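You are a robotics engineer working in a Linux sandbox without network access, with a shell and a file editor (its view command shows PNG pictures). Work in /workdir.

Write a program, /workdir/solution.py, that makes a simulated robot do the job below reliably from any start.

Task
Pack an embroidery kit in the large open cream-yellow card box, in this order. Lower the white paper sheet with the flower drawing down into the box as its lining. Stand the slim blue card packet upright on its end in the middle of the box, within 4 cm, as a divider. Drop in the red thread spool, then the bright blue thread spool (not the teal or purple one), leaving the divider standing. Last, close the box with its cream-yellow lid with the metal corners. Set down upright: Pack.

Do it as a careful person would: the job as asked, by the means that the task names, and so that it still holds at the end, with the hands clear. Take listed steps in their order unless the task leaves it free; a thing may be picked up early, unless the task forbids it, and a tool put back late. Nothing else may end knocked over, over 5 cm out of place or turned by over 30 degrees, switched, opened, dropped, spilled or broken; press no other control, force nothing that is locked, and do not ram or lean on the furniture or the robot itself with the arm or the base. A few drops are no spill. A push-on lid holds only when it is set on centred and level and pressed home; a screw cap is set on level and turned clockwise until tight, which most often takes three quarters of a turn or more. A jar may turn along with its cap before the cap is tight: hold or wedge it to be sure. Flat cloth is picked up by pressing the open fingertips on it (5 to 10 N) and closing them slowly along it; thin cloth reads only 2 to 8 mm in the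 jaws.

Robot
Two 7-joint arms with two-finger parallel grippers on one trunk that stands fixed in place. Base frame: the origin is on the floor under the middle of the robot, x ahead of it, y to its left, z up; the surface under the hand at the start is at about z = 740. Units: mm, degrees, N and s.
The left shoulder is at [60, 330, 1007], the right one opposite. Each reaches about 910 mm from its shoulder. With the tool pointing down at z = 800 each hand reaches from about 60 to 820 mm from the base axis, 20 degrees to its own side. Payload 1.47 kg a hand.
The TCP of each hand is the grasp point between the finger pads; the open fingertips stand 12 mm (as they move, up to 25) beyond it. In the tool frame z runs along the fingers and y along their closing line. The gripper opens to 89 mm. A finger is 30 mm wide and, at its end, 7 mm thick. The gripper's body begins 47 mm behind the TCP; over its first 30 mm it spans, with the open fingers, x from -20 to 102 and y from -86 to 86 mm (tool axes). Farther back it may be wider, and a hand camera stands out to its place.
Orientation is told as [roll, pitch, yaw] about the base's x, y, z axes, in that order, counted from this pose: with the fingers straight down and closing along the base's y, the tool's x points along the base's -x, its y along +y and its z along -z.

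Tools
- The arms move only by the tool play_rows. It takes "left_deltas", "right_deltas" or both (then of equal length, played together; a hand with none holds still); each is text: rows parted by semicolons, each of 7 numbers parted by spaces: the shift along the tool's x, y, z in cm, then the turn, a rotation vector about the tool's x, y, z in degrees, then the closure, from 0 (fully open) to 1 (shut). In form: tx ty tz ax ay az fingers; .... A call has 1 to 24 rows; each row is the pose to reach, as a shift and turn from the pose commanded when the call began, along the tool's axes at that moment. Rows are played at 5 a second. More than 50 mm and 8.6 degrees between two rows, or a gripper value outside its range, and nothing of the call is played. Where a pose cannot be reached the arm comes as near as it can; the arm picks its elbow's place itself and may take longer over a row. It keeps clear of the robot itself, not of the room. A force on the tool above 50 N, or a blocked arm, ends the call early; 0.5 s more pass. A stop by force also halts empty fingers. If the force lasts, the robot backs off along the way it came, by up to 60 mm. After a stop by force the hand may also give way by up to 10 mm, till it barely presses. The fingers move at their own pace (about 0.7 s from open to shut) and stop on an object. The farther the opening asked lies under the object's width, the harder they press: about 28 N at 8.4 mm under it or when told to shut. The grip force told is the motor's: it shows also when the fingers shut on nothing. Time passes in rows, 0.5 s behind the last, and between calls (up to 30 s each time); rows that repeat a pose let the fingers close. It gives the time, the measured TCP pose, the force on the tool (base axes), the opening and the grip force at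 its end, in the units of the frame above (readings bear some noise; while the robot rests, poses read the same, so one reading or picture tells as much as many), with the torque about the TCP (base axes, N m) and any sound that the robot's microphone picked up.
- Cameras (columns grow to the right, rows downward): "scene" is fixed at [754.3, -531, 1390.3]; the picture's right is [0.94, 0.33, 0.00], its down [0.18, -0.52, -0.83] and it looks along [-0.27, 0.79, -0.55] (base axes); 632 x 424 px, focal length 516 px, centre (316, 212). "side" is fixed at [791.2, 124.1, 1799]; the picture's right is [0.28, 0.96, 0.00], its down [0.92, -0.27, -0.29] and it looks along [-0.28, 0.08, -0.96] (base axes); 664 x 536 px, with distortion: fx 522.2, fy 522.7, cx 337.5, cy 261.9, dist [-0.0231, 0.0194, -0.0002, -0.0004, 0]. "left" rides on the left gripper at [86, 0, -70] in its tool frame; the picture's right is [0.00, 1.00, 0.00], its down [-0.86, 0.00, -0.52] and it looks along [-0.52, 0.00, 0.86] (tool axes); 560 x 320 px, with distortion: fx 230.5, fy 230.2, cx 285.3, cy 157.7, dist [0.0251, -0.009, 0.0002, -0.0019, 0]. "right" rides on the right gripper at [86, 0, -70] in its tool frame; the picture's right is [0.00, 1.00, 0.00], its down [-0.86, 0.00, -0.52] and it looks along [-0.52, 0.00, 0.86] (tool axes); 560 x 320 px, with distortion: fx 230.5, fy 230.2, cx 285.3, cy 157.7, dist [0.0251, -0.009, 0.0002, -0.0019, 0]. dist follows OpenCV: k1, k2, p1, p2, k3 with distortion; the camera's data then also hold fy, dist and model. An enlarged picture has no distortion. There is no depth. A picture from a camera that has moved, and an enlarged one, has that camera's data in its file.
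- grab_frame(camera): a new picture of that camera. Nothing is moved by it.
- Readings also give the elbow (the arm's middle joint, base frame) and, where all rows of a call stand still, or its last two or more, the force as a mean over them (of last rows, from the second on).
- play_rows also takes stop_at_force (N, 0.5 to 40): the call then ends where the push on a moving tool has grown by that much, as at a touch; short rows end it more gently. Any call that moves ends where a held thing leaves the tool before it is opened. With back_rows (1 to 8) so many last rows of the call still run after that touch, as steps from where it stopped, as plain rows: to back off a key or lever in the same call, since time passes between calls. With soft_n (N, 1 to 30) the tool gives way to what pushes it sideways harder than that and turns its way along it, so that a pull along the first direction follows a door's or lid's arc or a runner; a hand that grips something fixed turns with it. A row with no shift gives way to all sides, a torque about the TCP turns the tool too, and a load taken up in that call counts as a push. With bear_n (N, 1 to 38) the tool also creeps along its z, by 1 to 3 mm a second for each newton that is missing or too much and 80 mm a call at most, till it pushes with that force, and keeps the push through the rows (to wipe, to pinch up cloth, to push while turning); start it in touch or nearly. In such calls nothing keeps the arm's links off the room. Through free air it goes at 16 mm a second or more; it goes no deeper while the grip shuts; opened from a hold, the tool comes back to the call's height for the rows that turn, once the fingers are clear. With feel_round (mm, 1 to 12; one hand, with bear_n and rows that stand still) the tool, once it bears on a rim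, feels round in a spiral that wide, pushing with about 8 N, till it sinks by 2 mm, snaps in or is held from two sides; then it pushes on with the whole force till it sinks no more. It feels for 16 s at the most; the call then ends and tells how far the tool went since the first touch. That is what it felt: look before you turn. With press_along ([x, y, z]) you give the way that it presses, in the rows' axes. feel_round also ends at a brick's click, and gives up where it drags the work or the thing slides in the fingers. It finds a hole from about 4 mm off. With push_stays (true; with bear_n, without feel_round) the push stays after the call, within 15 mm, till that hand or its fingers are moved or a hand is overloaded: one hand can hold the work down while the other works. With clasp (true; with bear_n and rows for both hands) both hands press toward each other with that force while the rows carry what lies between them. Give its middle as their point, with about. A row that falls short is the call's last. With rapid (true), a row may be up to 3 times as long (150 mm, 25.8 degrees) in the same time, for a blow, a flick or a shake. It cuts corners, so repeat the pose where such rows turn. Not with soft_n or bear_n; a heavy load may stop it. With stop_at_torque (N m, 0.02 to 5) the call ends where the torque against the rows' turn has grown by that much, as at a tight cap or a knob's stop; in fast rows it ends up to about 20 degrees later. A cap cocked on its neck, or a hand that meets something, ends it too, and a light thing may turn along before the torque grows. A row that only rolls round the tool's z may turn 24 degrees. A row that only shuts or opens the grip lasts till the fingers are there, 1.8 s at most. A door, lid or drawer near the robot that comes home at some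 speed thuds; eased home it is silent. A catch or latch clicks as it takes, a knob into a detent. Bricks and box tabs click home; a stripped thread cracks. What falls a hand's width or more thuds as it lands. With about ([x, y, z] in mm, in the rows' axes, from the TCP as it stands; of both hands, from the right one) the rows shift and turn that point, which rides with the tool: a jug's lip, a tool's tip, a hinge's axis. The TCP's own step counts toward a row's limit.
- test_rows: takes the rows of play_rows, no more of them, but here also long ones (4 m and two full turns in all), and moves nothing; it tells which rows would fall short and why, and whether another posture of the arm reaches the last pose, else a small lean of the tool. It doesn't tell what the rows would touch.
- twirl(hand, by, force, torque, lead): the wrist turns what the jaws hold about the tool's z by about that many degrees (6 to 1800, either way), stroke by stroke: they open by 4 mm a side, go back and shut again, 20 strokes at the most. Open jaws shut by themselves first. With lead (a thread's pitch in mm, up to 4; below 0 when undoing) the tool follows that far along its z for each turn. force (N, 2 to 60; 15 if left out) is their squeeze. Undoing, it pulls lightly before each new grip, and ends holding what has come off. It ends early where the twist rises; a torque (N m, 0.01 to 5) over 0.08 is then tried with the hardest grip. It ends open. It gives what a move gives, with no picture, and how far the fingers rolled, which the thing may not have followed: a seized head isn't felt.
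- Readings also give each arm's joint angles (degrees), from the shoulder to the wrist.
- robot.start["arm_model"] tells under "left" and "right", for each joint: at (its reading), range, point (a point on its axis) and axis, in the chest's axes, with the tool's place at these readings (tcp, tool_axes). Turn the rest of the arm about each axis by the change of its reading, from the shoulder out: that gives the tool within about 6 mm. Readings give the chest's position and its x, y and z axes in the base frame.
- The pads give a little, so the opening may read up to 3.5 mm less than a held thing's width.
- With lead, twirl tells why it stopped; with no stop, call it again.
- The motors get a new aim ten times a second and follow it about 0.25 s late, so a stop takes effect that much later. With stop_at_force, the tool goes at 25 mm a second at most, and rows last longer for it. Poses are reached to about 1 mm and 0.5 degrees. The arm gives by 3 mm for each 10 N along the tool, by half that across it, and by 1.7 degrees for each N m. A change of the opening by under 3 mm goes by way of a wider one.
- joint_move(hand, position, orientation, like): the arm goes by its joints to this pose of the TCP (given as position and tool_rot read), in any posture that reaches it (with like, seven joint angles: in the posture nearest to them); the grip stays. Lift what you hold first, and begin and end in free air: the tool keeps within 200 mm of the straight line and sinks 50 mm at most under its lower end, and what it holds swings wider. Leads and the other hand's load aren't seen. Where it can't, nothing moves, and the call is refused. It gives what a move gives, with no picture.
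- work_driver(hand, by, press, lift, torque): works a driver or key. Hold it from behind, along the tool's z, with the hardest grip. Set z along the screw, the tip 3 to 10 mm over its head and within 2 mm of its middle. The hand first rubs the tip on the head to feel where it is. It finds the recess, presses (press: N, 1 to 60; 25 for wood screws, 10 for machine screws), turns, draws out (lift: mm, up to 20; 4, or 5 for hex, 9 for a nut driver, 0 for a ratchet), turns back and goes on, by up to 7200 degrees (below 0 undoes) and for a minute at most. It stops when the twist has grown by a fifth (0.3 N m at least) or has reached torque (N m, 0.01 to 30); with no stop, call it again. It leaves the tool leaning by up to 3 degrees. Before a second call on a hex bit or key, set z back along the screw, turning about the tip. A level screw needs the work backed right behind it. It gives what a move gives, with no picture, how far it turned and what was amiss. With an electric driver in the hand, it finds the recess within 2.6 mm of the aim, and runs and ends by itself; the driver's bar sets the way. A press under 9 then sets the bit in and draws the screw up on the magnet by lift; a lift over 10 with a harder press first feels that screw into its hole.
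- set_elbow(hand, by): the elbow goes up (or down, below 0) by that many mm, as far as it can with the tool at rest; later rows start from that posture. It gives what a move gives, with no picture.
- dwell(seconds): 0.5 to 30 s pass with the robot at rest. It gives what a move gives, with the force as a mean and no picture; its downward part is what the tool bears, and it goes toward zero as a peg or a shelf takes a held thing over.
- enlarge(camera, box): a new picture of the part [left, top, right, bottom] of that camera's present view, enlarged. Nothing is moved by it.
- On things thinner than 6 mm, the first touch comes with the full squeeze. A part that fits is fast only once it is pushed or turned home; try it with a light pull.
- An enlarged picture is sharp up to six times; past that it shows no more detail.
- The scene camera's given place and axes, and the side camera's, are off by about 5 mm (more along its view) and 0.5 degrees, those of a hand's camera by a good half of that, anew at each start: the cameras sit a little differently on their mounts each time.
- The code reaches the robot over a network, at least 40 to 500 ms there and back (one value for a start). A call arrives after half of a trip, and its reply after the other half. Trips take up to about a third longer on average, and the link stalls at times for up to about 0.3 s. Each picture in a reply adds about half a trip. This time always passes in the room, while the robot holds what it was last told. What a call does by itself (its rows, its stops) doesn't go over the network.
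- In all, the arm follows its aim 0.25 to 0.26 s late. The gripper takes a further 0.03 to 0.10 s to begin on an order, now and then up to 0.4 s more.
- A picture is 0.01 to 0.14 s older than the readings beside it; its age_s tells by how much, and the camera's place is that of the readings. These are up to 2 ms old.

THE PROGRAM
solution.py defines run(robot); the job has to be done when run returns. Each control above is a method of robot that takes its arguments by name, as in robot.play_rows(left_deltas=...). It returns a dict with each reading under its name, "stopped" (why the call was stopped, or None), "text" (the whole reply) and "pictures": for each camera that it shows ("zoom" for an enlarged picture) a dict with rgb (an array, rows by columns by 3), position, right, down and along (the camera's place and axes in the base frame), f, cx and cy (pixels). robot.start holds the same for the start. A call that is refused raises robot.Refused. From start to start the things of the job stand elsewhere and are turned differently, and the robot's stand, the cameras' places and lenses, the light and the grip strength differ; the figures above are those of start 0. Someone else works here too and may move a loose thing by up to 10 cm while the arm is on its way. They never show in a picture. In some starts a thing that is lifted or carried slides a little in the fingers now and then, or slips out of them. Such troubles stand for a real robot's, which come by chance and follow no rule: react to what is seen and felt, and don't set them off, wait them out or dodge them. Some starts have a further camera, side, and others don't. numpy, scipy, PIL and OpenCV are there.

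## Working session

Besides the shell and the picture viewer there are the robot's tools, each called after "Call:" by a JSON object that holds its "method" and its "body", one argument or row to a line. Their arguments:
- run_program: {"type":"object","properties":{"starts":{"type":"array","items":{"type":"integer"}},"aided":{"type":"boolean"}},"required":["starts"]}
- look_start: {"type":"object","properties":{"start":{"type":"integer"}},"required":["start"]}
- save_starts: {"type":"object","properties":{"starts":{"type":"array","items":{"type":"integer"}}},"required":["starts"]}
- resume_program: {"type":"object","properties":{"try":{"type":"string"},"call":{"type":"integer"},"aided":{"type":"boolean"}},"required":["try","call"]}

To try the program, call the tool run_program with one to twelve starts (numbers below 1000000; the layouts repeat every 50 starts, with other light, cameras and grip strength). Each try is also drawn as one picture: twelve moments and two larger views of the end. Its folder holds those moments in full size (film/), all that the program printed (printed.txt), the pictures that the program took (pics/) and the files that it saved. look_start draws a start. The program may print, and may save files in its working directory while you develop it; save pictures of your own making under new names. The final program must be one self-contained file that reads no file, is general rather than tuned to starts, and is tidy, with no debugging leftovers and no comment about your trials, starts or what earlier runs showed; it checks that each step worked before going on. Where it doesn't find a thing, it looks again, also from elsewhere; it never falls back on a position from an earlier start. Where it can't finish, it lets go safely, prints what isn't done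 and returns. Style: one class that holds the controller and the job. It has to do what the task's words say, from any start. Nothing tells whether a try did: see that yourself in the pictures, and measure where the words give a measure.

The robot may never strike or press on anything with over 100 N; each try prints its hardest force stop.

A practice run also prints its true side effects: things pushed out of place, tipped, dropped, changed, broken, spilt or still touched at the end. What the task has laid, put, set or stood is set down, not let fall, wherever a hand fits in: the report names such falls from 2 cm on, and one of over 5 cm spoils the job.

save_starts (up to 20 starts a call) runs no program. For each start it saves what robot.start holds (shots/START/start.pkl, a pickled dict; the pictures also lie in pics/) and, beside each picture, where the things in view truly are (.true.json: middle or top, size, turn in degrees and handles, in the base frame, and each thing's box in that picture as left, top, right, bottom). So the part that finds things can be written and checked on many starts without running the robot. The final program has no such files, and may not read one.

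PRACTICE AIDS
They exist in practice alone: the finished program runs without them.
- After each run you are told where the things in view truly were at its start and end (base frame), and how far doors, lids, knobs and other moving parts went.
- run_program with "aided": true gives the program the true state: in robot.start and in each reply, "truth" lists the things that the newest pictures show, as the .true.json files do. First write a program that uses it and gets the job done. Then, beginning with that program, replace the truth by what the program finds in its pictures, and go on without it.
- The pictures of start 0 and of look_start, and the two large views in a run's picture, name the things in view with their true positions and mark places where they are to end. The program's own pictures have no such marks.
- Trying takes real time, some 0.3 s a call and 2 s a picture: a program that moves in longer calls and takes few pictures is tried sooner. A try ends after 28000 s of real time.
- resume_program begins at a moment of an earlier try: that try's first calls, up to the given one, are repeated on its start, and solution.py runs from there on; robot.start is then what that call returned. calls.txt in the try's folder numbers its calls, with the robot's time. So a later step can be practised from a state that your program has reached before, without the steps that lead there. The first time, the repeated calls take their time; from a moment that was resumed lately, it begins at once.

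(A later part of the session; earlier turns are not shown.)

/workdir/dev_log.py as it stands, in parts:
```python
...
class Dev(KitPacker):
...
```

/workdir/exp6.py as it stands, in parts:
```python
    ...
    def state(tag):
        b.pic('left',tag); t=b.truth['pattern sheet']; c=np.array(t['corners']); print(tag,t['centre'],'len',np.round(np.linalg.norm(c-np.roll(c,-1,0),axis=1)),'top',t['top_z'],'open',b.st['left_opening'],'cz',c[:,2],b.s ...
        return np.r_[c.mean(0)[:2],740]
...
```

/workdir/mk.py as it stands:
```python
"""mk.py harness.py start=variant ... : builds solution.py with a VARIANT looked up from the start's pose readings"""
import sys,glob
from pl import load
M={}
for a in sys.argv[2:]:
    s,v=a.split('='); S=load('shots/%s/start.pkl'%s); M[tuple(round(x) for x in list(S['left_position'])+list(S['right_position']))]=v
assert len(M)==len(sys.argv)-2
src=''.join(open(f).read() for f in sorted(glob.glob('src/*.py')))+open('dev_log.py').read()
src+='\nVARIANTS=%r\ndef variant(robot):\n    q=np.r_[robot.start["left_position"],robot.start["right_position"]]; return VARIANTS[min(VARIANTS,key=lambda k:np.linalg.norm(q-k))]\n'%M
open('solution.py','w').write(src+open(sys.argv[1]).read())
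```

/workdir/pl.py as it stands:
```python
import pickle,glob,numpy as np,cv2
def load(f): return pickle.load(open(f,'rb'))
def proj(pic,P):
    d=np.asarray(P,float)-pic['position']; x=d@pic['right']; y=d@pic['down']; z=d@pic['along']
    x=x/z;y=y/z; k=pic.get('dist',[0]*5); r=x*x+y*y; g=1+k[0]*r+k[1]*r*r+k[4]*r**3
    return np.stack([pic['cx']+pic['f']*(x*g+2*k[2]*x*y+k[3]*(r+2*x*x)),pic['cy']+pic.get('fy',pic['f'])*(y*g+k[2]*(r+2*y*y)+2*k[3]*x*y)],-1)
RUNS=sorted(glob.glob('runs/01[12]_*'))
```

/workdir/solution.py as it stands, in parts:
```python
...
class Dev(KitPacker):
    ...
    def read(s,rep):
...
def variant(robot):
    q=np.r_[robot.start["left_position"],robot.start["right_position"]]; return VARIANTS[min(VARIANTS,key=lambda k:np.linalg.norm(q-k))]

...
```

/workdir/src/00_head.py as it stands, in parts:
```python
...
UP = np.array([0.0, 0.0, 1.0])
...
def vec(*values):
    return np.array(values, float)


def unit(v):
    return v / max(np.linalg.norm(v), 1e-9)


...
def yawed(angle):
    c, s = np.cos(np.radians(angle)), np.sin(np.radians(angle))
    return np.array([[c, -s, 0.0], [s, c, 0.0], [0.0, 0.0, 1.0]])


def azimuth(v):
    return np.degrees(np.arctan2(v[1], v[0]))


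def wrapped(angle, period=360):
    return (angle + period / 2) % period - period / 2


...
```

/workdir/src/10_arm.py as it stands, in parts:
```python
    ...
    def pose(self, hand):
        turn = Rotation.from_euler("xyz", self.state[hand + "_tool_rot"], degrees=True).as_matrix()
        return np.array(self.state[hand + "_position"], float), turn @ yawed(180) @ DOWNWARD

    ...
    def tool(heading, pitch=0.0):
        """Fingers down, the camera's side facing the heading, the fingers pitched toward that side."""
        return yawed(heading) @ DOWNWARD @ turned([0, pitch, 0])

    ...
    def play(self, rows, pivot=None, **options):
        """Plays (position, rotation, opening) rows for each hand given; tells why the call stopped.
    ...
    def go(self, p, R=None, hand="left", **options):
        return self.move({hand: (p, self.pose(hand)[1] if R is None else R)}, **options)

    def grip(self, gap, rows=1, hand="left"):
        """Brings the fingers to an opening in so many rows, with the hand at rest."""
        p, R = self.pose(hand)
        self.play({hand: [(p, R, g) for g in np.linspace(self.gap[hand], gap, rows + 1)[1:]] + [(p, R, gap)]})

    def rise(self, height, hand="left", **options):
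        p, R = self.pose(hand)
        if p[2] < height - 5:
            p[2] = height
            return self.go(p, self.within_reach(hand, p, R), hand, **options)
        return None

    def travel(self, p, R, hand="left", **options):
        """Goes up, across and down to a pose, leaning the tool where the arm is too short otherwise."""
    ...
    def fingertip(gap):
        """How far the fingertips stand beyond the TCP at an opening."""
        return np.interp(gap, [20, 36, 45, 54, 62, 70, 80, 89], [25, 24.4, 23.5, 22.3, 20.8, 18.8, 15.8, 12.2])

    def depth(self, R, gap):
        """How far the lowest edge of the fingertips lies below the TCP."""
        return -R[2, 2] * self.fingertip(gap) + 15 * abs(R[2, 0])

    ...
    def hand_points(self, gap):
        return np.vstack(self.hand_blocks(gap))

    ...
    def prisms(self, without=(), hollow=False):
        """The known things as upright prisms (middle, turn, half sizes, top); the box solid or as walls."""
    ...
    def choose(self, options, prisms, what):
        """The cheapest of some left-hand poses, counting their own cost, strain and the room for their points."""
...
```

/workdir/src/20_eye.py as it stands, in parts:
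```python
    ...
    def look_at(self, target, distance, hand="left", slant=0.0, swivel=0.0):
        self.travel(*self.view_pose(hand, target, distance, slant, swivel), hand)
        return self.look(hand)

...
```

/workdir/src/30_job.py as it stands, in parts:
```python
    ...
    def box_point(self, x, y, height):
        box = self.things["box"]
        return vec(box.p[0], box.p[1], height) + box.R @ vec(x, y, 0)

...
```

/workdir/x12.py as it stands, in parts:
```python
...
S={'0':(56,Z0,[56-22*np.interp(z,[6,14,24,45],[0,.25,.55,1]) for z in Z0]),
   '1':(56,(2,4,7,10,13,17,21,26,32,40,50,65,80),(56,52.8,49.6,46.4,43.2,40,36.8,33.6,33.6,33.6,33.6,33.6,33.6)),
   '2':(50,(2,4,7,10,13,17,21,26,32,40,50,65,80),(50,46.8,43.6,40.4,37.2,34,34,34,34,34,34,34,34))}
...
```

View /workdir/start0/pics/000_scene.png

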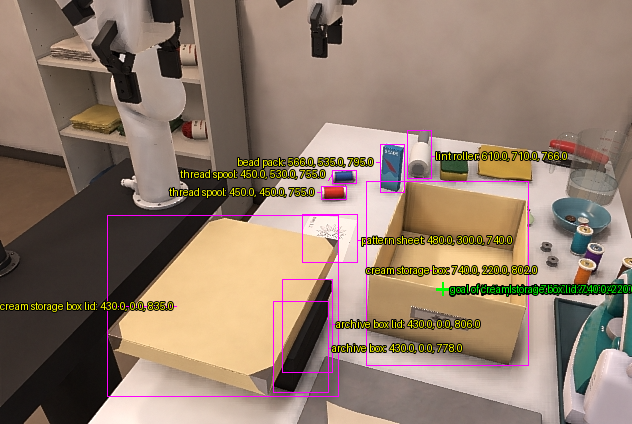

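View /workdir/start0/pics/000_side.png

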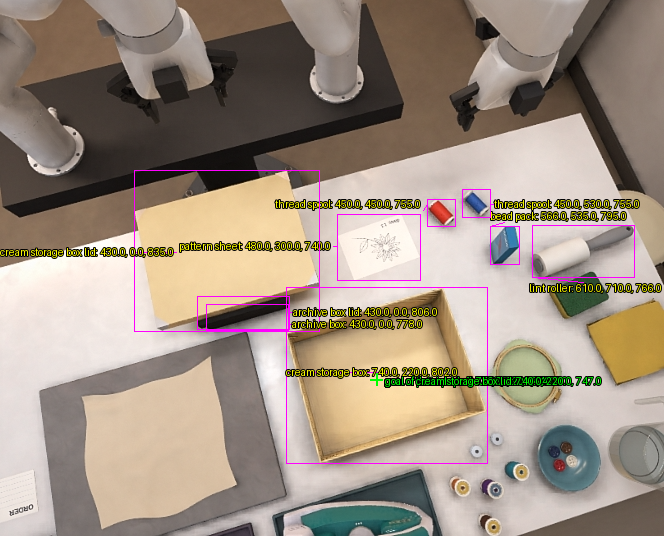

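```bash
cd /workdir; for d in runs/030_* runs/033_* runs/034_* runs/035_* runs/036_* runs/037_* runs/038_* runs/039_* runs/04[01]_*; do prof=$(grep -A3 "def lining_height" $d/solution.py | grep -o "interp(gap.*" | cut -c13-70); 
python3 - "$d" "$prof" <<'E'
import sys,re
d=sys.argv[1]
try: L=open(d+'/log.txt').read().split('\n')
except: sys.exit()
out=[];on=False;b0=None;b1=None;s=None
for l in L:
    if 'TRUE box' in l:
        v=[float(x) for x in re.findall(r'-?\d+\.?\d*',l.split('TRUE box')[1])][:3]
        b0=b0 or v; b1=v
    if 'TRUE sheet' in l: s=l.split('TRUE sheet')[1]
    if 'lined True' in l: break
mv=((b0[0]-b1[0])**2+(b0[1]-b1[1])**2)**.5
v=[float(x) for x in re.findall(r'-?\d+\.?\d*',s)]
print(d[5:],sys.argv[2][-26:],'box%.0f'%mv,'z%.0f h%.0f'%(v[2],v[-1]))
E
done 2>&1 | awk '{k=substr($1,1,3); if(k!=p){printf "\n%s %s%s%s%s%s%s: ",k,$2,$3,$4,$5,$6,$7; p=k}; printf "%s:%s,%s,%s  ",substr($1,10),$(NF-2),$(NF-1),$NF}'; echo; cat runs/030_*/printed.txt | cut -c1-220 | head -14
```

```text
030 89],[35,31,17,3,1.5]): 18:box0,z744,h10  19:box0,z744,h7  21:box0,z744,h11  22:box0,z744,h8  24:box0,z744,h6  25:box0,z744,h7  26:box0,z744,h8  27:box0,z744,h10  28:box0,z744,h7  29:box0,z744,h7  31:box0,z745,h5  32:box10,z748,h30  
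033 89],[35,31,17,3,1.5]): 1:box0,z744,h8  18:box0,z744,h9  21:box0,z744,h8  25:box0,z749,h28  28:box0,z744,h6  32:box16,z869,h50  33:box0,z744,h6  34:box0,z744,h8  35:box0,z744,h10  36:box0,z744,h8  37:box0,z744,h8  7:box0,z744,h6  
034 89],[35,31,17,3,1.5]): 132:box0,z744,h8  28:box0,z744,h7  32:box0,z744,h9  33:box0,z744,h7  36:box0,z744,h17  37:box0,z744,h12  82:box0,z744,h10  
035 89],[35,31,17,3,1.5]): 24:box0,z744,h7  26:box11,z1077,h73  33:box0,z744,h7  34:box0,z744,h8  35:box0,z744,h13  36:box0,z744,h7  37:box0,z744,h7  38:box8,z744,h9  
036 [46,42,34,24,13,10]): 24:box0,z749,h42  26:box0,z744,h10  30:box0,z751,h26  34:box0,z744,h8  37:box0,z744,h8  38:box0,z744,h8  
037 [46,42,34,24,13,10]): 24:box0,z740,h1  26:box0,z740,h1  
038 [46,42,34,24,13,10]): 30:box6,z740,h29  
039 [46,42,34,24,13,10]): 24:box25,z740,h1  30:box0,z740,h1  
040 [46,42,34,24,13,10]): 13:box0,z741,h51  21:box0,z741,h23  24:box0,z740,h12  3:box0,z740,h50  30:box0,z766,h17  8:box0,z744,h51  
041 [46,42,34,24,13,10]): 13:box0,z745,h19  16:box0,z744,h25  21:box54,z740,h24  24:box0,z0,h53  3:box0,z744,h21  30:box0,z744,h7  5:box0,z4,h21  9:box0,z744,h30  
end t 428.5 calls 194
Stopped: the lid does not go on. Not done: lid.
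end t 393.1 calls 182
end t 335.4 calls 153
Stopped: the lid does not go on. Not done: lid.
end t 372.2 calls 155
end t 357.9 calls 150
end t 413.8 calls 184
end t 346.3 calls 149
end t 300.0 calls 145
Stopped: the packet does not stay in one place. Not done: packet, red spool, blue spool, lid.
end t 322.2 calls 173
end t 324.5 calls 147
end t 358.3 calls 168
```

```bash
cd /workdir; for d in runs/030_* runs/033_* runs/034_* runs/035_* runs/036_*; do python3 - "$d" <<'E'
import sys,re
d=sys.argv[1]
L=open(d+'/log.txt').read().split('\n')
hs=[];lean=''
for l in L:
    if 'TRUE sheet' in l:
        v=[float(x) for x in re.findall(r'-?\d+\.?\d*',l.split('TRUE sheet')[1])]; hs.append('%d/%d'%(v[2]-744,v[-1]))
    if 'lower the sheet' in l: lean=l.split('lean')[1].split()[0]
    if 'TRUE box' in l and len(hs)>1: hs.append('BOX')
    if 'stop' in l and len(hs)>4: hs.append('STOP')
    if 'lined' in l: break
print(d[5:].replace('start',''),'L'+lean,' '.join(hs[1:]))
E
done
```

```text
030_18 L5 -4/4 -4/31 35/72 186/72 189/72 153/72 36/71 2/70 0/10
030_19 L5 -4/33 35/74 185/73 179/76 143/77 24/76 0/70 0/7
030_21 L5 -4/7 -4/33 36/75 185/75 177/84 176/85 140/84 21/83 0/71 0/11
030_22 L5 -4/5 -4/31 30/74 186/74 185/71 152/70 30/71 4/70 0/5 0/8
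030_24 L5 -4/6 -4/31 38/72 188/72 198/66 162/67 43/66 14/67 0/6
030_25 L5 -4/4 -4/31 32/71 180/72 180/77 173/86 340/62 174/88 138/88 19/88 0/71 0/7
030_26 L5 -4/31 33/74 181/75 191/70 150/71 31/70 1/70 0/8
030_27 L5 -4/32 26/82 178/82 185/67 146/71 27/73 0/68 0/10
030_28 L5 -4/5 -4/30 33/75 182/74 186/71 152/70 31/71 2/69 0/7
030_29 L5 -4/33 26/81 177/81 181/73 146/74 27/74 1/69 0/7
030_31 L5 -4/34 33/76 184/76 184/74 144/79 25/79 0/71 1/5
030_32 L0 -4/7 -4/30 26/80 177/80 179/79 326/66 178/80 142/79 25/79 0/68 0/55 14/47 4/30 BOX
033_1 L5 -4/5 -4/30 31/77 181/77 175/86 176/84 39/83 0/79 0/70 0/8
033_18 L5 -4/31 35/69 187/70 187/70 47/71 9/70 1/68 0/6 0/9
033_21 L5 -4/4 -4/33 35/73 184/72 176/83 177/83 37/82 0/78 0/68 0/8
033_25 L5 -4/31 29/70 191/61 179/73 181/70 39/69 1/69 0/65 2/22 5/28
033_28 L5 -4/4 -4/30 25/83 177/82 185/73 40/74 2/74 0/69 0/6
033_32 L0 -4/31 27/81 179/81 178/81 39/82 0/75 0/70 0/34 BOX STOP 22/50 BOX 26/50 BOX 125/50 BOX
033_33 L5 -4/31 27/81 177/81 180/77 36/77 1/77 0/69 0/6
033_34 L5 -4/4 -4/32 25/85 176/85 177/80 37/80 0/76 0/64 0/8
033_35 L5 -4/33 34/73 186/73 195/69 58/69 0/76 0/72 0/10
033_36 L5 -4/6 -4/31 32/70 185/70 179/73 44/73 1/73 0/65 0/8
033_37 L5 -4/5 -4/33 28/83 176/83 181/77 42/77 0/76 0/71 0/8
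033_7 L5 -4/4 -4/32 42/66 177/85 180/73 40/76 2/77 0/69 0/6
034_132 L10 -4/4 -4/32 27/80 179/81 180/71 44/71 0/69 0/8
034_28 L0 -4/4 -4/30 25/83 177/82 179/82 37/82 0/69 0/7
034_32 L10 -4/5 -4/33 29/78 180/78 182/72 43/72 0/69 0/9
034_33 L0 -4/5 -4/31 32/71 183/71 183/74 40/72 0/68 0/55 13/47 0/7
034_36 L0 -4/7 -4/34 28/84 180/84 176/83 39/85 0/75 0/13 0/17
034_37 L0 -4/5 -4/30 31/69 178/69 183/67 43/68 1/60 0/12 STOP
034_82 L10 -4/32 28/83 176/83 184/70 44/70 0/70 0/10
035_24 L7 -4/5 -4/31 38/71 190/70 199/67 164/66 45/66 16/66 0/7
035_26 L7 -4/4 -4/31 34/73 182/73 189/72 152/73 31/72 4/70 0/54 BOX STOP 15/63 213/63 333/73
035_33 L7 -4/6 -4/31 35/69 182/69 182/73 143/77 27/73 0/68 0/7
035_34 L7 -4/31 33/73 183/72 190/71 156/71 36/71 3/70 0/8
035_35 L7 -4/33 38/70 189/69 178/83 143/83 23/83 2/65 0/13
035_36 L7 -4/31 32/71 185/71 186/76 152/76 35/76 2/70 0/7
035_37 L7 -4/4 -4/31 38/73 188/74 187/70 154/70 36/71 5/71 0/7
035_38 L7 -4/32 24/82 178/81 198/69 154/75 34/75 0/75 0/6 BOX 0/9
036_24 L7 -4/33 -4/9
036_26 L7 -4/33 29/82 175/86 185/74 146/74 27/74 9/74 8/70 0/10
036_30 L7 -4/32 30/71 181/72 3/89 STOP 7/26 STOP
036_34 L7 -4/4 -4/31 32/73 184/72 190/70 156/70 36/71 17/71 13/69 0/8
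036_37 L7 -4/4 -4/31 28/81 179/81 178/73 146/72 30/72 8/72 7/68 0/8
036_38 L7 -4/4 -4/33 32/75 184/74 199/68 161/68 43/68 0/91 0/84 0/8
```

```bash
cd /workdir; cat > x13.py <<'E'

def run(robot):
    d=Dev(robot); np.set_printoptions(precision=0,suppress=True,linewidth=200); V=variant(robot)
    mode,inset,g0=V.split('/'); inset=float(inset); g0=float(g0)
    d.things=dict(d.truth); d.tolerance=2; out=[V]; S=d.things['sheet']; B=d.things['box']
    def rep(tag,corners=True):
        t=d.raw['sheet']; p,R=d.pose('left'); tip=p+R[:,2]*d.fingertip(d.state['left_opening'])
        c=(np.array(t['corners'])-tip)@R*vec(1,side,1); c=c[np.argsort(np.linalg.norm(c,axis=1))]
        out.append('%s o%.1f top%d '%(tag,d.state['left_opening'],t['top_z']-tip[2])+(' '.join('%d,%d,%d'%tuple(x) for x in c) if corners else ''))
    opts=[]; pts=d.hand_points(g0)
    for sx,sy,flip in product((-1,1) if mode=='c' else (0,),(-1,1),(90,-90)):
        o=S.R@unit(vec(sx,sy,0)); tip=S.p+S.R@vec(52.5*sx,74*sy,0)
        opts.append(Record(p=tip+o*(g0/2-inset)+UP*(d.fingertip(g0)+1),R=d.tool(azimuth(o)+flip),gap=g0,points=pts,cost=0,o=o))
    g=d.choose(opts,d.prisms(),'pinch'); side=-np.sign(g.R[:,1]@g.o)
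    d.travel(vec(*g.p[:2],860),g.R,gap=g0)
    d.go(g.p+UP*7,g.R,step=15); d.go(g.p-UP*13,g.R,step=3,stop_at_force=3)
    p,R=d.pose('left'); d.play({'left':[(p,R,g0)]*2},bear_n=8); p,R=d.pose('left')
    d.play({'left':[(p+UP*(d.fingertip(x)-d.fingertip(g0)),R,x) for x in np.linspace(g0,0,int(g0/3.5))[1:24].tolist()+[0]]},bear_n=8); rep('shut',False)
    p,R=d.pose('left'); d.go(p+UP*20,step=4); d.go(p+UP*170,step=15); rep('up')
    if d.truth['sheet'].p[2]>755:
        d.carrying='sheet'; hold=(S.p-p)@yawed(azimuth(R[:,0]))*vec(1,1,0); skew=S.yaw-azimuth(R[:,0]); opts=[]; pts=d.hand_points(35)
        for turn,pitch in product(range(0,360,15),(0,7,14)):
            Q=d.tool(B.yaw+turn,pitch)
            for x,y in product(range(-30,31,15),(-40,-20,0,20,40)):
                opts.append(Record(p=d.box_point(x,y,744+12+d.depth(Q,0))-yawed(B.yaw+turn)@hold,R=Q,gap=None,points=pts,cost=(wrapped(turn+skew,180)/10)**2+(pitch/7)**2+(x/14)**2+(y/24)**2))
        pl=d.choose(opts,d.prisms(hollow=True),'lower'); fwd=unit(pl.R[:,1]*side*vec(1,1,0))
        q=pl.p+fwd*50; d.travel(vec(*q[:2],1030),pl.R,step=25); d.go(q+UP*130,pl.R,step=20); rep('in')
        d.play({'left':[(pl.p+fwd*50*k+UP*130*k,pl.R,0) for k in np.linspace(1,0,24)]},stop_at_force=4); rep('down')
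        d.grip(35,rows=8); rep('open',False); d.go(d.pose('left')[0]+UP*30,step=5); d.carrying=None; d.rise(900)
    t=d.truth['sheet']; print(' | '.join(out),'| end',(t.p-d.truth['box'].p)@B.R,'h',t.tilt,'cz',np.array(d.raw['sheet']['corners'])[:,2]-744,'box',np.linalg.norm(d.truth['box'].p-B.p).round())
    d.things['box']=d.truth['box']; v=d.look_at(d.box_point(0,0,744),300,slant=8); 
E
python3 mk.py x13.py 0=e/40/60 1=e/50/45 2=e/30/60 3=e/55/75 4=c/45/60 5=c/55/70 6=c/35/60 7=c/65/45
```

```text
(no output)
```

Call:
{"method": "run_program", "body": {
  "starts": [0,1,2,3,4,5,6,7],
  "aided": true
}}

```text
start 0: the program ran to its end; ended at 43 s after 19 calls; force stops 0; side effects: none; picture: runs/043_start0/film.png
truly, at the start (base frame, mm): pattern sheet middle [480.0, 300.0, 740.0]; cream storage box middle [740.0, 220.0, 802.0], turned 0.0 degrees; bead pack middle [566.0, 535.0, 795.0], turned 170.0 degrees; cream storage box top [740.0, 220.0, 744.0], turned 0.0 degrees; thread spool middle [450.0, 450.0, 755.0], turned -105.0 degrees; thread spool middle [450.0, 530.0, 755.0], turned -105.0 degrees; cream storage box lid middle [430.0, 0.0, 835.0], turned 0.0 degrees; archive box lid middle [430.0, 0.0, 806.0], turned 0.0 degrees; archive box middle [430.0, 0.0, 778.0], turned 0.0 degrees; lint roller middle [610.0, 710.0, 766.0], turned -85.0 degrees
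truly, at the end (base frame, mm): pattern sheet middle [727.0, 216.0, 749.0]; cream storage box middle [740.0, 220.0, 802.0], turned 0.0 degrees; bead pack middle [566.0, 535.0, 795.0], turned 170.0 degrees; cream storage box top [740.0, 220.0, 744.0], turned 0.0 degrees; thread spool middle [450.0, 450.0, 755.0], turned -105.0 degrees; thread spool middle [450.0, 530.0, 755.0], turned -105.0 degrees; cream storage box lid middle [430.0, 0.0, 835.0], turned 0.0 degrees; archive box lid middle [430.0, 0.0, 806.0], turned 0.0 degrees; bobbin middle [925.0, 355.0, 746.0], turned -90.0 degrees; thread spool middle [970.0, 300.0, 768.0], turned -90.0 degrees; bobbin middle [915.0, 400.0, 746.0], turned -90.0 degrees; embroidery hoop middle [823.0, 502.0, 744.0], turned 40.0 degrees; archive box middle [430.0, 0.0, 778.0], turned 0.0 degrees; teal iron dial middle [996.0, 102.0, 830.0], turned to 0.0 degrees (shut 0.0, open 270.0); teal iron middle [996.0, 102.0, 824.0], turned 82.0 degrees; thread spool middle [990.0, 355.0, 768.0], turned -90.0 degrees
truly, parts that move: teal iron dial turns from 0 (shut) to 270 (open) degrees: 0 at the start, 0 to 0 on the way, 0 at the end
e/40/60 | shut o1.6 top18  | up o1.6 top18 43,-15,-11 -51,-4,0 -52,57,95 51,42,103 | in o1.6 top18 42,-15,-12 -52,-4,0 51,42,102 -52,57,95 | down o1.6 top18 43,-15,-11 -49,-13,0 52,108,12 -52,108,12 | open o35.3 top3  | end [-14.  -6. -58.] h 18.0 cz [0. 7. 2. 0.] box 0.0

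start 1: the program ran to its end; ended at 31 s after 13 calls; force stops 0; side effects: none; picture: runs/043_start1/film.png
truly, at the start (base frame, mm): pattern sheet middle [480.0, 250.0, 740.0]; cream storage box middle [729.0, 134.0, 802.0], turned 13.0 degrees; bead pack middle [428.0, 536.0, 795.0], turned 161.0 degrees; cream storage box top [729.0, 134.0, 744.0], turned 13.0 degrees; thread spool middle [450.0, 400.0, 755.0], turned -105.0 degrees; thread spool middle [450.0, 480.0, 755.0], turned -105.0 degrees; cream storage box lid middle [430.0, -50.0, 835.0], turned 0.0 degrees; archive box lid middle [430.0, -50.0, 806.0], turned 0.0 degrees; archive box middle [430.0, -50.0, 778.0], turned 0.0 degrees
truly, at the end (base frame, mm): pattern sheet middle [489.0, 252.0, 743.0]; cream storage box middle [729.0, 134.0, 802.0], turned 13.0 degrees; bead pack middle [428.0, 536.0, 795.0], turned 161.0 degrees; cream storage box top [729.0, 134.0, 744.0], turned 13.0 degrees; thread spool middle [450.0, 400.0, 755.0], turned -105.0 degrees; thread spool middle [450.0, 480.0, 755.0], turned -105.0 degrees; cream storage box lid middle [430.0, -50.0, 835.0], turned 0.0 degrees; archive box lid middle [430.0, -50.0, 806.0], turned 0.0 degrees; archive box middle [430.0, -50.0, 778.0], turned 0.0 degrees; bobbin middle [925.0, 305.0, 746.0], turned -90.0 degrees; thread spool middle [970.0, 250.0, 768.0], turned -90.0 degrees; teal iron dial middle [996.0, 52.0, 830.0], turned to 0.0 degrees (shut 0.0, open 270.0); bobbin middle [915.0, 350.0, 746.0], turned -90.0 degrees; teal iron middle [996.0, 52.0, 824.0], turned 82.0 degrees; embroidery hoop middle [823.0, 452.0, 744.0], turned 40.0 degrees; thread spool middle [990.0, 305.0, 768.0], turned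 -90.0 degrees
truly, parts that move: teal iron dial turns from 0 (shut) to 270 (open) degrees: 0 at the start, 0 to 0 on the way, 0 at the end
e/50/45 | shut o0.4 top32  | up o0.1 top-155 -55,-17,155 45,-34,166 69,110,170 -34,127,170 | end [-207.  168.  -62.] h 16.0 cz [-4.  1. 11. -4.] box 0.0

start 2: the program ran to its end; ended at 43 s after 12 calls; force stops 0; side effects: none; picture: runs/043_start2/film.png
truly, at the start (base frame, mm): pattern sheet middle [480.0, 200.0, 740.0]; cream storage box middle [741.0, 58.0, 802.0], turned -1.0 degrees; bead pack middle [493.0, 566.0, 795.0], turned 110.0 degrees; cream storage box top [741.0, 58.0, 744.0], turned -1.0 degrees; thread spool middle [450.0, 350.0, 755.0], turned -105.0 degrees; thread spool middle [450.0, 430.0, 755.0], turned -105.0 degrees; cream storage box lid middle [430.0, -100.0, 835.0], turned 0.0 degrees; archive box lid middle [430.0, -100.0, 806.0], turned 0.0 degrees; archive box middle [430.0, -100.0, 778.0], turned 0.0 degrees
truly, at the end (base frame, mm): pattern sheet middle [481.0, 212.0, 741.0]; cream storage box middle [741.0, 58.0, 802.0], turned -1.0 degrees; bead pack middle [493.0, 566.0, 795.0], turned 110.0 degrees; cream storage box top [741.0, 58.0, 744.0], turned -1.0 degrees; thread spool middle [450.0, 350.0, 755.0], turned -105.0 degrees; thread spool middle [450.0, 430.0, 755.0], turned -105.0 degrees; cream storage box lid middle [430.0, -100.0, 835.0], turned 0.0 degrees; archive box lid middle [430.0, -100.0, 806.0], turned 0.0 degrees; archive box middle [430.0, -100.0, 778.0], turned 0.0 degrees; teal iron dial middle [996.0, 2.0, 830.0], turned to 0.0 degrees (shut 0.0, open 270.0); bobbin middle [925.0, 255.0, 746.0], turned -90.0 degrees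; thread spool middle [970.0, 200.0, 768.0], turned -90.0 degrees; teal iron middle [996.0, 2.0, 824.0], turned 82.0 degrees; bobbin middle [915.0, 300.0, 746.0], turned -90.0 degrees; teal iron rest middle [995.0, 0.0, 746.0], turned -90.0 degrees; embroidery hoop middle [823.0, 402.0, 744.0], turned 40.0 degrees
truly, parts that move: teal iron dial turns from 0 (shut) to 270 (open) degrees: 0 at the start, 0 to 0 on the way, 0 at the end
e/30/60 | shut o0.0 top6  | up o0.0 top-166 50,-14,168 -54,-10,170 55,133,170 -49,137,170 | end [-263.  149.  -62.] h 4.0 cz [-4. -2. -4. -4.] box 0.0

start 3: the program ran to its end; ended at 51 s after 19 calls; force stops 0; side effects: none; picture: runs/043_start3/film.png
truly, at the start (base frame, mm): pattern sheet middle [430.0, 300.0, 740.0]; cream storage box middle [694.0, 172.0, 802.0], turned -6.0 degrees; bead pack middle [317.0, 538.0, 795.0], turned 60.0 degrees; cream storage box top [694.0, 172.0, 744.0], turned -6.0 degrees; thread spool middle [400.0, 450.0, 755.0], turned -105.0 degrees; thread spool middle [400.0, 530.0, 755.0], turned -105.0 degrees; cream storage box lid middle [380.0, 0.0, 835.0], turned 0.0 degrees; archive box lid middle [380.0, 0.0, 806.0], turned 0.0 degrees; archive box middle [380.0, 0.0, 778.0], turned 0.0 degrees
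truly, at the end (base frame, mm): pattern sheet middle [678.0, 187.0, 749.0]; cream storage box middle [694.0, 172.0, 802.0], turned -6.0 degrees; bead pack middle [317.0, 538.0, 795.0], turned 60.0 degrees; cream storage box top [694.0, 172.0, 744.0], turned -6.0 degrees; thread spool middle [400.0, 450.0, 755.0], turned -105.0 degrees; thread spool middle [400.0, 530.0, 755.0], turned -105.0 degrees; cream storage box lid middle [380.0, 0.0, 835.0], turned 0.0 degrees; archive box lid middle [380.0, 0.0, 806.0], turned 0.0 degrees; archive box middle [380.0, 0.0, 778.0], turned 0.0 degrees; teal iron dial middle [946.0, 102.0, 830.0], turned to 0.0 degrees (shut 0.0, open 270.0); bobbin middle [875.0, 355.0, 746.0], turned -90.0 degrees; thread spool middle [920.0, 300.0, 768.0], turned -90.0 degrees; teal iron middle [946.0, 102.0, 824.0], turned 82.0 degrees; bobbin middle [865.0, 400.0, 746.0], turned -90.0 degrees; teal iron rest middle [945.0, 100.0, 746.0], turned -90.0 degrees; embroidery hoop middle [773.0, 502.0, 744.0], turned 40.0 degrees
truly, parts that move: teal iron dial turns from 0 (shut) to 270 (open) degrees: 0 at the start, 0 to 0 on the way, 0 at the end
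e/55/75 | shut o4.8 top19  | up o4.8 top18 43,-20,-5 -41,-25,0 51,39,84 -52,51,78 | in o4.8 top18 43,-19,-5 -47,-19,-16 50,39,85 -53,54,76 | down o4.8 top19 43,-19,-5 -47,-20,-15 50,93,12 -54,91,13 | open o34.6 top6  | end [-16.  12. -58.] h 20.0 cz [ 5. 19.  0.  0.] box 0.0

start 4: the program ran to its end; ended at 45 s after 20 calls; force stops 0; side effects: none; picture: runs/043_start4/film.png
truly, at the start (base frame, mm): pattern sheet middle [430.0, 300.0, 740.0]; cream storage box middle [660.0, 212.0, 802.0], turned -176.0 degrees; bead pack middle [490.0, 554.0, 795.0], turned -163.0 degrees; cream storage box top [660.0, 212.0, 744.0], turned -176.0 degrees; thread spool middle [400.0, 450.0, 755.0], turned -105.0 degrees; thread spool middle [400.0, 530.0, 755.0], turned -105.0 degrees; cream storage box lid middle [380.0, 0.0, 835.0], turned 0.0 degrees; archive box lid middle [380.0, 0.0, 806.0], turned 0.0 degrees; lint roller middle [560.0, 710.0, 766.0], turned -85.0 degrees; archive box middle [380.0, 0.0, 778.0], turned 0.0 degrees
truly, at the end (base frame, mm): pattern sheet middle [672.0, 223.0, 746.0]; cream storage box middle [660.0, 212.0, 802.0], turned -176.0 degrees; bead pack middle [490.0, 554.0, 795.0], turned -163.0 degrees; cream storage box top [660.0, 212.0, 744.0], turned -176.0 degrees; thread spool middle [400.0, 450.0, 755.0], turned -105.0 degrees; thread spool middle [400.0, 530.0, 755.0], turned -105.0 degrees; cream storage box lid middle [380.0, 0.0, 835.0], turned 0.0 degrees; archive box lid middle [380.0, 0.0, 806.0], turned 0.0 degrees; archive box middle [380.0, 0.0, 778.0], turned 0.0 degrees; bobbin middle [875.0, 355.0, 746.0], turned -90.0 degrees; bobbin middle [865.0, 400.0, 746.0], turned -90.0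 degrees; embroidery hoop middle [773.0, 502.0, 744.0], turned 40.0 degrees; thread spool middle [920.0, 300.0, 768.0], turned -90.0 degrees; teal iron dial middle [946.0, 102.0, 830.0], turned to 0.0 degrees (shut 0.0, open 270.0); teal iron middle [946.0, 102.0, 824.0], turned 82.0 degrees; thread spool middle [940.0, 355.0, 768.0], turned -90.0 degrees
truly, parts that move: teal iron dial turns from 0 (shut) to 270 (open) degrees: 0 at the start, 0 to 0 on the way, 0 at the end
c/45/60 | shut o1.6 top14  | up o1.6 top14 35,0,0 76,26,18 -87,31,87 -8,92,117 | in o1.6 top13 -27,0,0 76,26,18 -85,23,92 -5,82,124 | down o1.6 top14 -27,0,0 77,30,7 -94,86,9 -10,149,9 | open o34.4 top9  | end [-14. -13. -58.] h 20.0 cz [0. 0. 9. 2.] box 0.0

start 5: the program crashed; ended at 35 s after 16 calls; force stops 0; side effects: pattern sheet is still touched; picture: runs/043_start5/film.png
truly, at the start (base frame, mm): pattern sheet middle [480.0, 250.0, 740.0]; cream storage box middle [755.0, 142.0, 802.0], turned -176.0 degrees; bead pack middle [660.0, 473.0, 795.0], turned 117.0 degrees; cream storage box top [755.0, 142.0, 744.0], turned -176.0 degrees; thread spool middle [450.0, 400.0, 755.0], turned -105.0 degrees; thread spool middle [450.0, 480.0, 755.0], turned -105.0 degrees; cream storage box lid middle [430.0, -50.0, 835.0], turned 0.0 degrees; archive box lid middle [430.0, -50.0, 806.0], turned 0.0 degrees; archive box middle [430.0, -50.0, 778.0], turned 0.0 degrees
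truly, at the end (base frame, mm): pattern sheet middle [768.0, 123.0, 925.0]; cream storage box middle [755.0, 142.0, 802.0], turned -176.0 degrees; bead pack middle [660.0, 473.0, 795.0], turned 117.0 degrees; cream storage box top [755.0, 142.0, 744.0], turned -176.0 degrees; thread spool middle [450.0, 400.0, 755.0], turned -105.0 degrees; thread spool middle [450.0, 480.0, 755.0], turned -105.0 degrees; cream storage box lid middle [430.0, -50.0, 835.0], turned 0.0 degrees; archive box lid middle [430.0, -50.0, 806.0], turned 0.0 degrees; thread spool middle [970.0, 250.0, 768.0], turned -90.0 degrees; teal iron dial middle [996.0, 52.0, 830.0], turned to 0.0 degrees (shut 0.0, open 270.0); bobbin middle [925.0, 305.0, 746.0], turned -90.0 degrees; teal iron middle [996.0, 52.0, 824.0], turned 82.0 degrees; bobbin middle [915.0, 350.0, 746.0], turned -90.0 degrees; thread spool middle [990.0, 305.0, 768.0], turned -90.0 degrees; archive box middle [430.0, -50.0, 778.0], turned 0.0 degrees; teal iron rest middle [995.0, 50.0, 746.0], turned -90.0 degrees
truly, parts that move: teal iron dial turns from 0 (shut) to 270 (open) degrees: 0 at the start, 0 to 0 on the way, 0 at the end
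Traceback (most recent call last):
  File "solution.py", line 1328, in run
    q=pl.p+fwd*50; d.travel(vec(*q[:2],1030),pl.R,step=25); d.go(q+UP*130,pl.R,step=20); rep('in')
                                                            ~~~~^^^^^^^^^^^^^^^^^^^^^^^
  File "solution.py", line 213, in go
    return self.move({hand: (p, self.pose(hand)[1] if R is None else R)}, **options)
           ~~~~~~~~~^^^^^^^^^^^^^^^^^^^^^^^^^^^^^^^^^^^^^^^^^^^^^^^^^^^^^^^^^^^^^^^^
  File "solution.py", line 210, in move
    raise RuntimeError("an arm cannot reach where it has to go")
RuntimeError: an arm cannot reach where it has to go

start 6: the program ran to its end; ended at 30 s after 12 calls; force stops 0; side effects: none; picture: runs/043_start6/film.png
truly, at the start (base frame, mm): pattern sheet middle [430.0, 250.0, 740.0]; cream storage box middle [710.0, 131.0, 802.0], turned -179.0 degrees; bead pack middle [480.0, 507.0, 795.0], turned -162.0 degrees; cream storage box top [710.0, 131.0, 744.0], turned -179.0 degrees; thread spool middle [400.0, 400.0, 755.0], turned -105.0 degrees; thread spool middle [400.0, 480.0, 755.0], turned -105.0 degrees; cream storage box lid middle [380.0, -50.0, 835.0], turned 0.0 degrees; archive box lid middle [380.0, -50.0, 806.0], turned 0.0 degrees; archive box middle [380.0, -50.0, 778.0], turned 0.0 degrees; lint roller middle [560.0, 660.0, 766.0], turned -85.0 degrees
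truly, at the end (base frame, mm): pattern sheet middle [450.0, 232.0, 741.0]; cream storage box middle [710.0, 131.0, 802.0], turned -179.0 degrees; bead pack middle [480.0, 507.0, 795.0], turned -162.0 degrees; cream storage box top [710.0, 131.0, 744.0], turned -179.0 degrees; thread spool middle [400.0, 400.0, 755.0], turned -105.0 degrees; thread spool middle [400.0, 480.0, 755.0], turned -105.0 degrees; cream storage box lid middle [380.0, -50.0, 835.0], turned 0.0 degrees; archive box lid middle [380.0, -50.0, 806.0], turned 0.0 degrees; thread spool middle [920.0, 250.0, 768.0], turned -90.0 degrees; teal iron dial middle [946.0, 52.0, 830.0], turned to 0.0 degrees (shut 0.0, open 270.0); teal iron middle [946.0, 52.0, 824.0], turned 82.0 degrees; archive box middle [380.0, -50.0, 778.0], turned 0.0 degrees; embroidery hoop middle [773.0, 453.0, 744.0], turned 40.0 degrees; thread spool middle [940.0, 305.0, 768.0], turned -90.0 degrees; teal iron rest middle [945.0, 50.0, 746.0], turned -90.0 degrees; thread spool middle [925.0, 360.0, 768.0], turned -90.0 degrees
truly, parts that move: teal iron dial turns from 0 (shut) to 270 (open) degrees: 0 at the start, 0 to 0 on the way, 0 at the end
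c/35/60 | shut o0.0 top0  | up o0.0 top-169 0,-30,171 -75,41,171 102,76,171 26,148,171 | end [ 258. -105.  -62.] h 2.0 cz [-4. -4. -4. -4.] box 0.0

start 7: the program ran to its end; ended at 43 s after 20 calls; force stops 0; side effects: none; picture: runs/043_start7/film.png
truly, at the start (base frame, mm): pattern sheet middle [480.0, 250.0, 740.0]; cream storage box middle [740.0, 170.0, 802.0], turned 0.0 degrees; bead pack middle [561.0, 188.0, 795.0], turned -39.0 degrees; cream storage box top [740.0, 170.0, 744.0], turned 0.0 degrees; thread spool middle [450.0, 400.0, 755.0], turned -105.0 degrees; thread spool middle [450.0, 480.0, 755.0], turned -105.0 degrees; cream storage box lid middle [430.0, -50.0, 835.0], turned 0.0 degrees; archive box lid middle [430.0, -50.0, 806.0], turned 0.0 degrees; archive box middle [430.0, -50.0, 778.0], turned 0.0 degrees
truly, at the end (base frame, mm): pattern sheet middle [740.0, 158.0, 749.0]; cream storage box middle [740.0, 170.0, 802.0], turned 0.0 degrees; bead pack middle [563.0, 188.0, 795.0], turned -41.0 degrees; cream storage box top [740.0, 170.0, 744.0], turned 0.0 degrees; thread spool middle [450.0, 400.0, 755.0], turned -105.0 degrees; thread spool middle [450.0, 480.0, 755.0], turned -105.0 degrees; cream storage box lid middle [430.0, -50.0, 835.0], turned 0.0 degrees; archive box lid middle [430.0, -50.0, 806.0], turned 0.0 degrees; archive box middle [430.0, -50.0, 778.0], turned 0.0 degrees; bobbin middle [925.0, 305.0, 746.0], turned -90.0 degrees; bobbin middle [915.0, 350.0, 746.0], turned -90.0 degrees; thread spool middle [970.0, 250.0, 768.0], turned -90.0 degrees; embroidery hoop middle [823.0, 452.0, 744.0], turned 40.0 degrees; teal iron dial middle [996.0, 52.0, 830.0], turned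 to 0.0 degrees (shut 0.0, open 270.0); thread spool middle [990.0, 305.0, 768.0], turned -90.0 degrees; teal iron middle [996.0, 52.0, 824.0], turned 82.0 degrees
truly, parts that move: teal iron dial turns from 0 (shut) to 270 (open) degrees: 0 at the start, 0 to 0 on the way, 0 at the end
c/65/45 | shut o1.6 top14  | up o1.6 top14 77,4,1 77,4,1 -94,23,55 -94,23,55 | in o1.6 top20 77,0,0 77,0,0 -94,21,56 -94,21,56 | down o1.6 top20 -7,-26,13 77,0,0 -91,60,2 -3,118,12 | open o34.7 top11  | end [  1. -10. -58.] h 26.0 cz [0. 3. 0. 6.] box 0.0
```

```bash
cd /workdir; python3 - <<'E'
import pickle,cv2,numpy as np,glob
ims=[]
for s in (0,3,4,7):
    v=pickle.load(open(sorted(glob.glob('runs/043_start%d/v*_left.pkl'%s))[-1],'rb'))
    im=np.asarray(v['pic']['rgb'])[:,:,::-1][20:220,150:420]; ims.append(cv2.resize(im,None,fx=2,fy=2,interpolation=cv2.INTER_CUBIC))
cv2.imwrite('m.png',np.vstack([np.hstack(ims[:2]),np.hstack(ims[2:])]))
E
```

```text
(no output)
```

View /workdir/m.png

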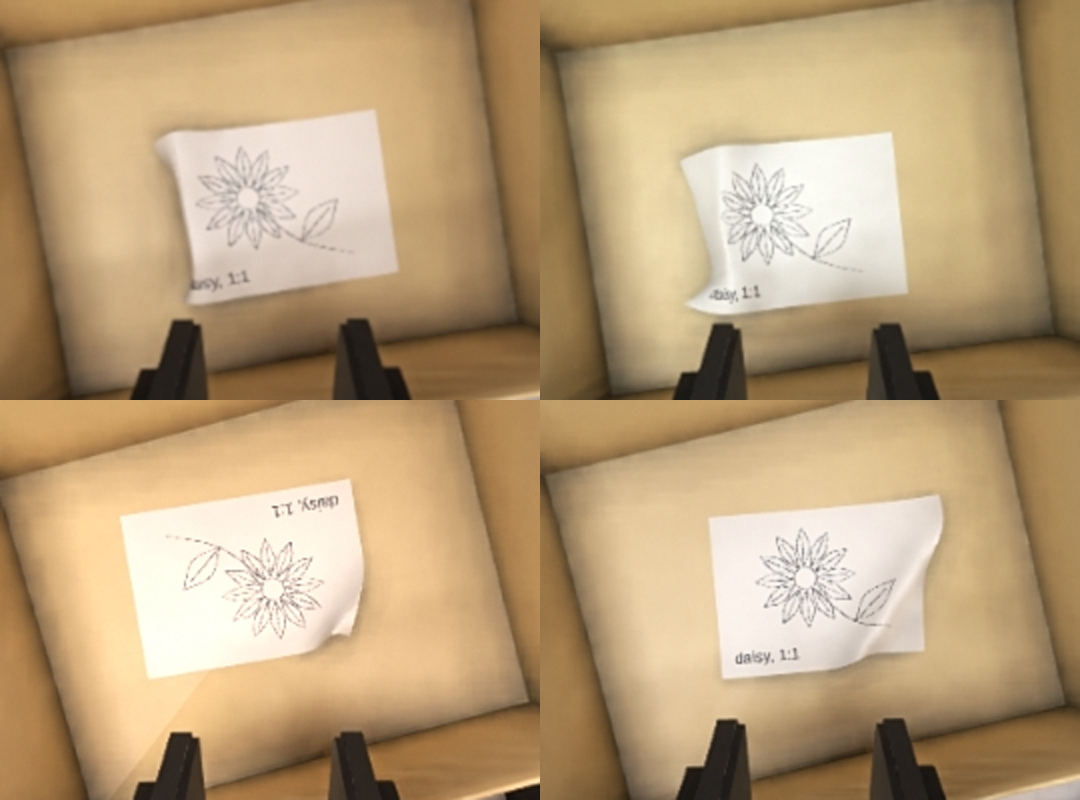

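```bash
cd /workdir; sed -i 's/; v=d.look_at(d.box_point(0,0,744),300,slant=8); //; s/d.go(q+UP\*130,pl.R,step=20); rep(.in.)/d.go(q+UP*130,d.within_reach("left",q+UP*130,pl.R),step=20)/; s/; rep(.down.)/; rep("down",False)/; s/d.carrying=None; d.rise(900)/d.carrying=None; d.rise(830)/' x13.py; python3 mk.py x13.py 8=e/42/60 9=e/42/60 10=e/46/64 11=e/46/64 12=e/50/68 13=e/50/68 14=e/54/72 15=e/54/72 16=e/58/76 17=e/58/76 18=e/64/82 19=e/64/82
```

```text
(no output)
```

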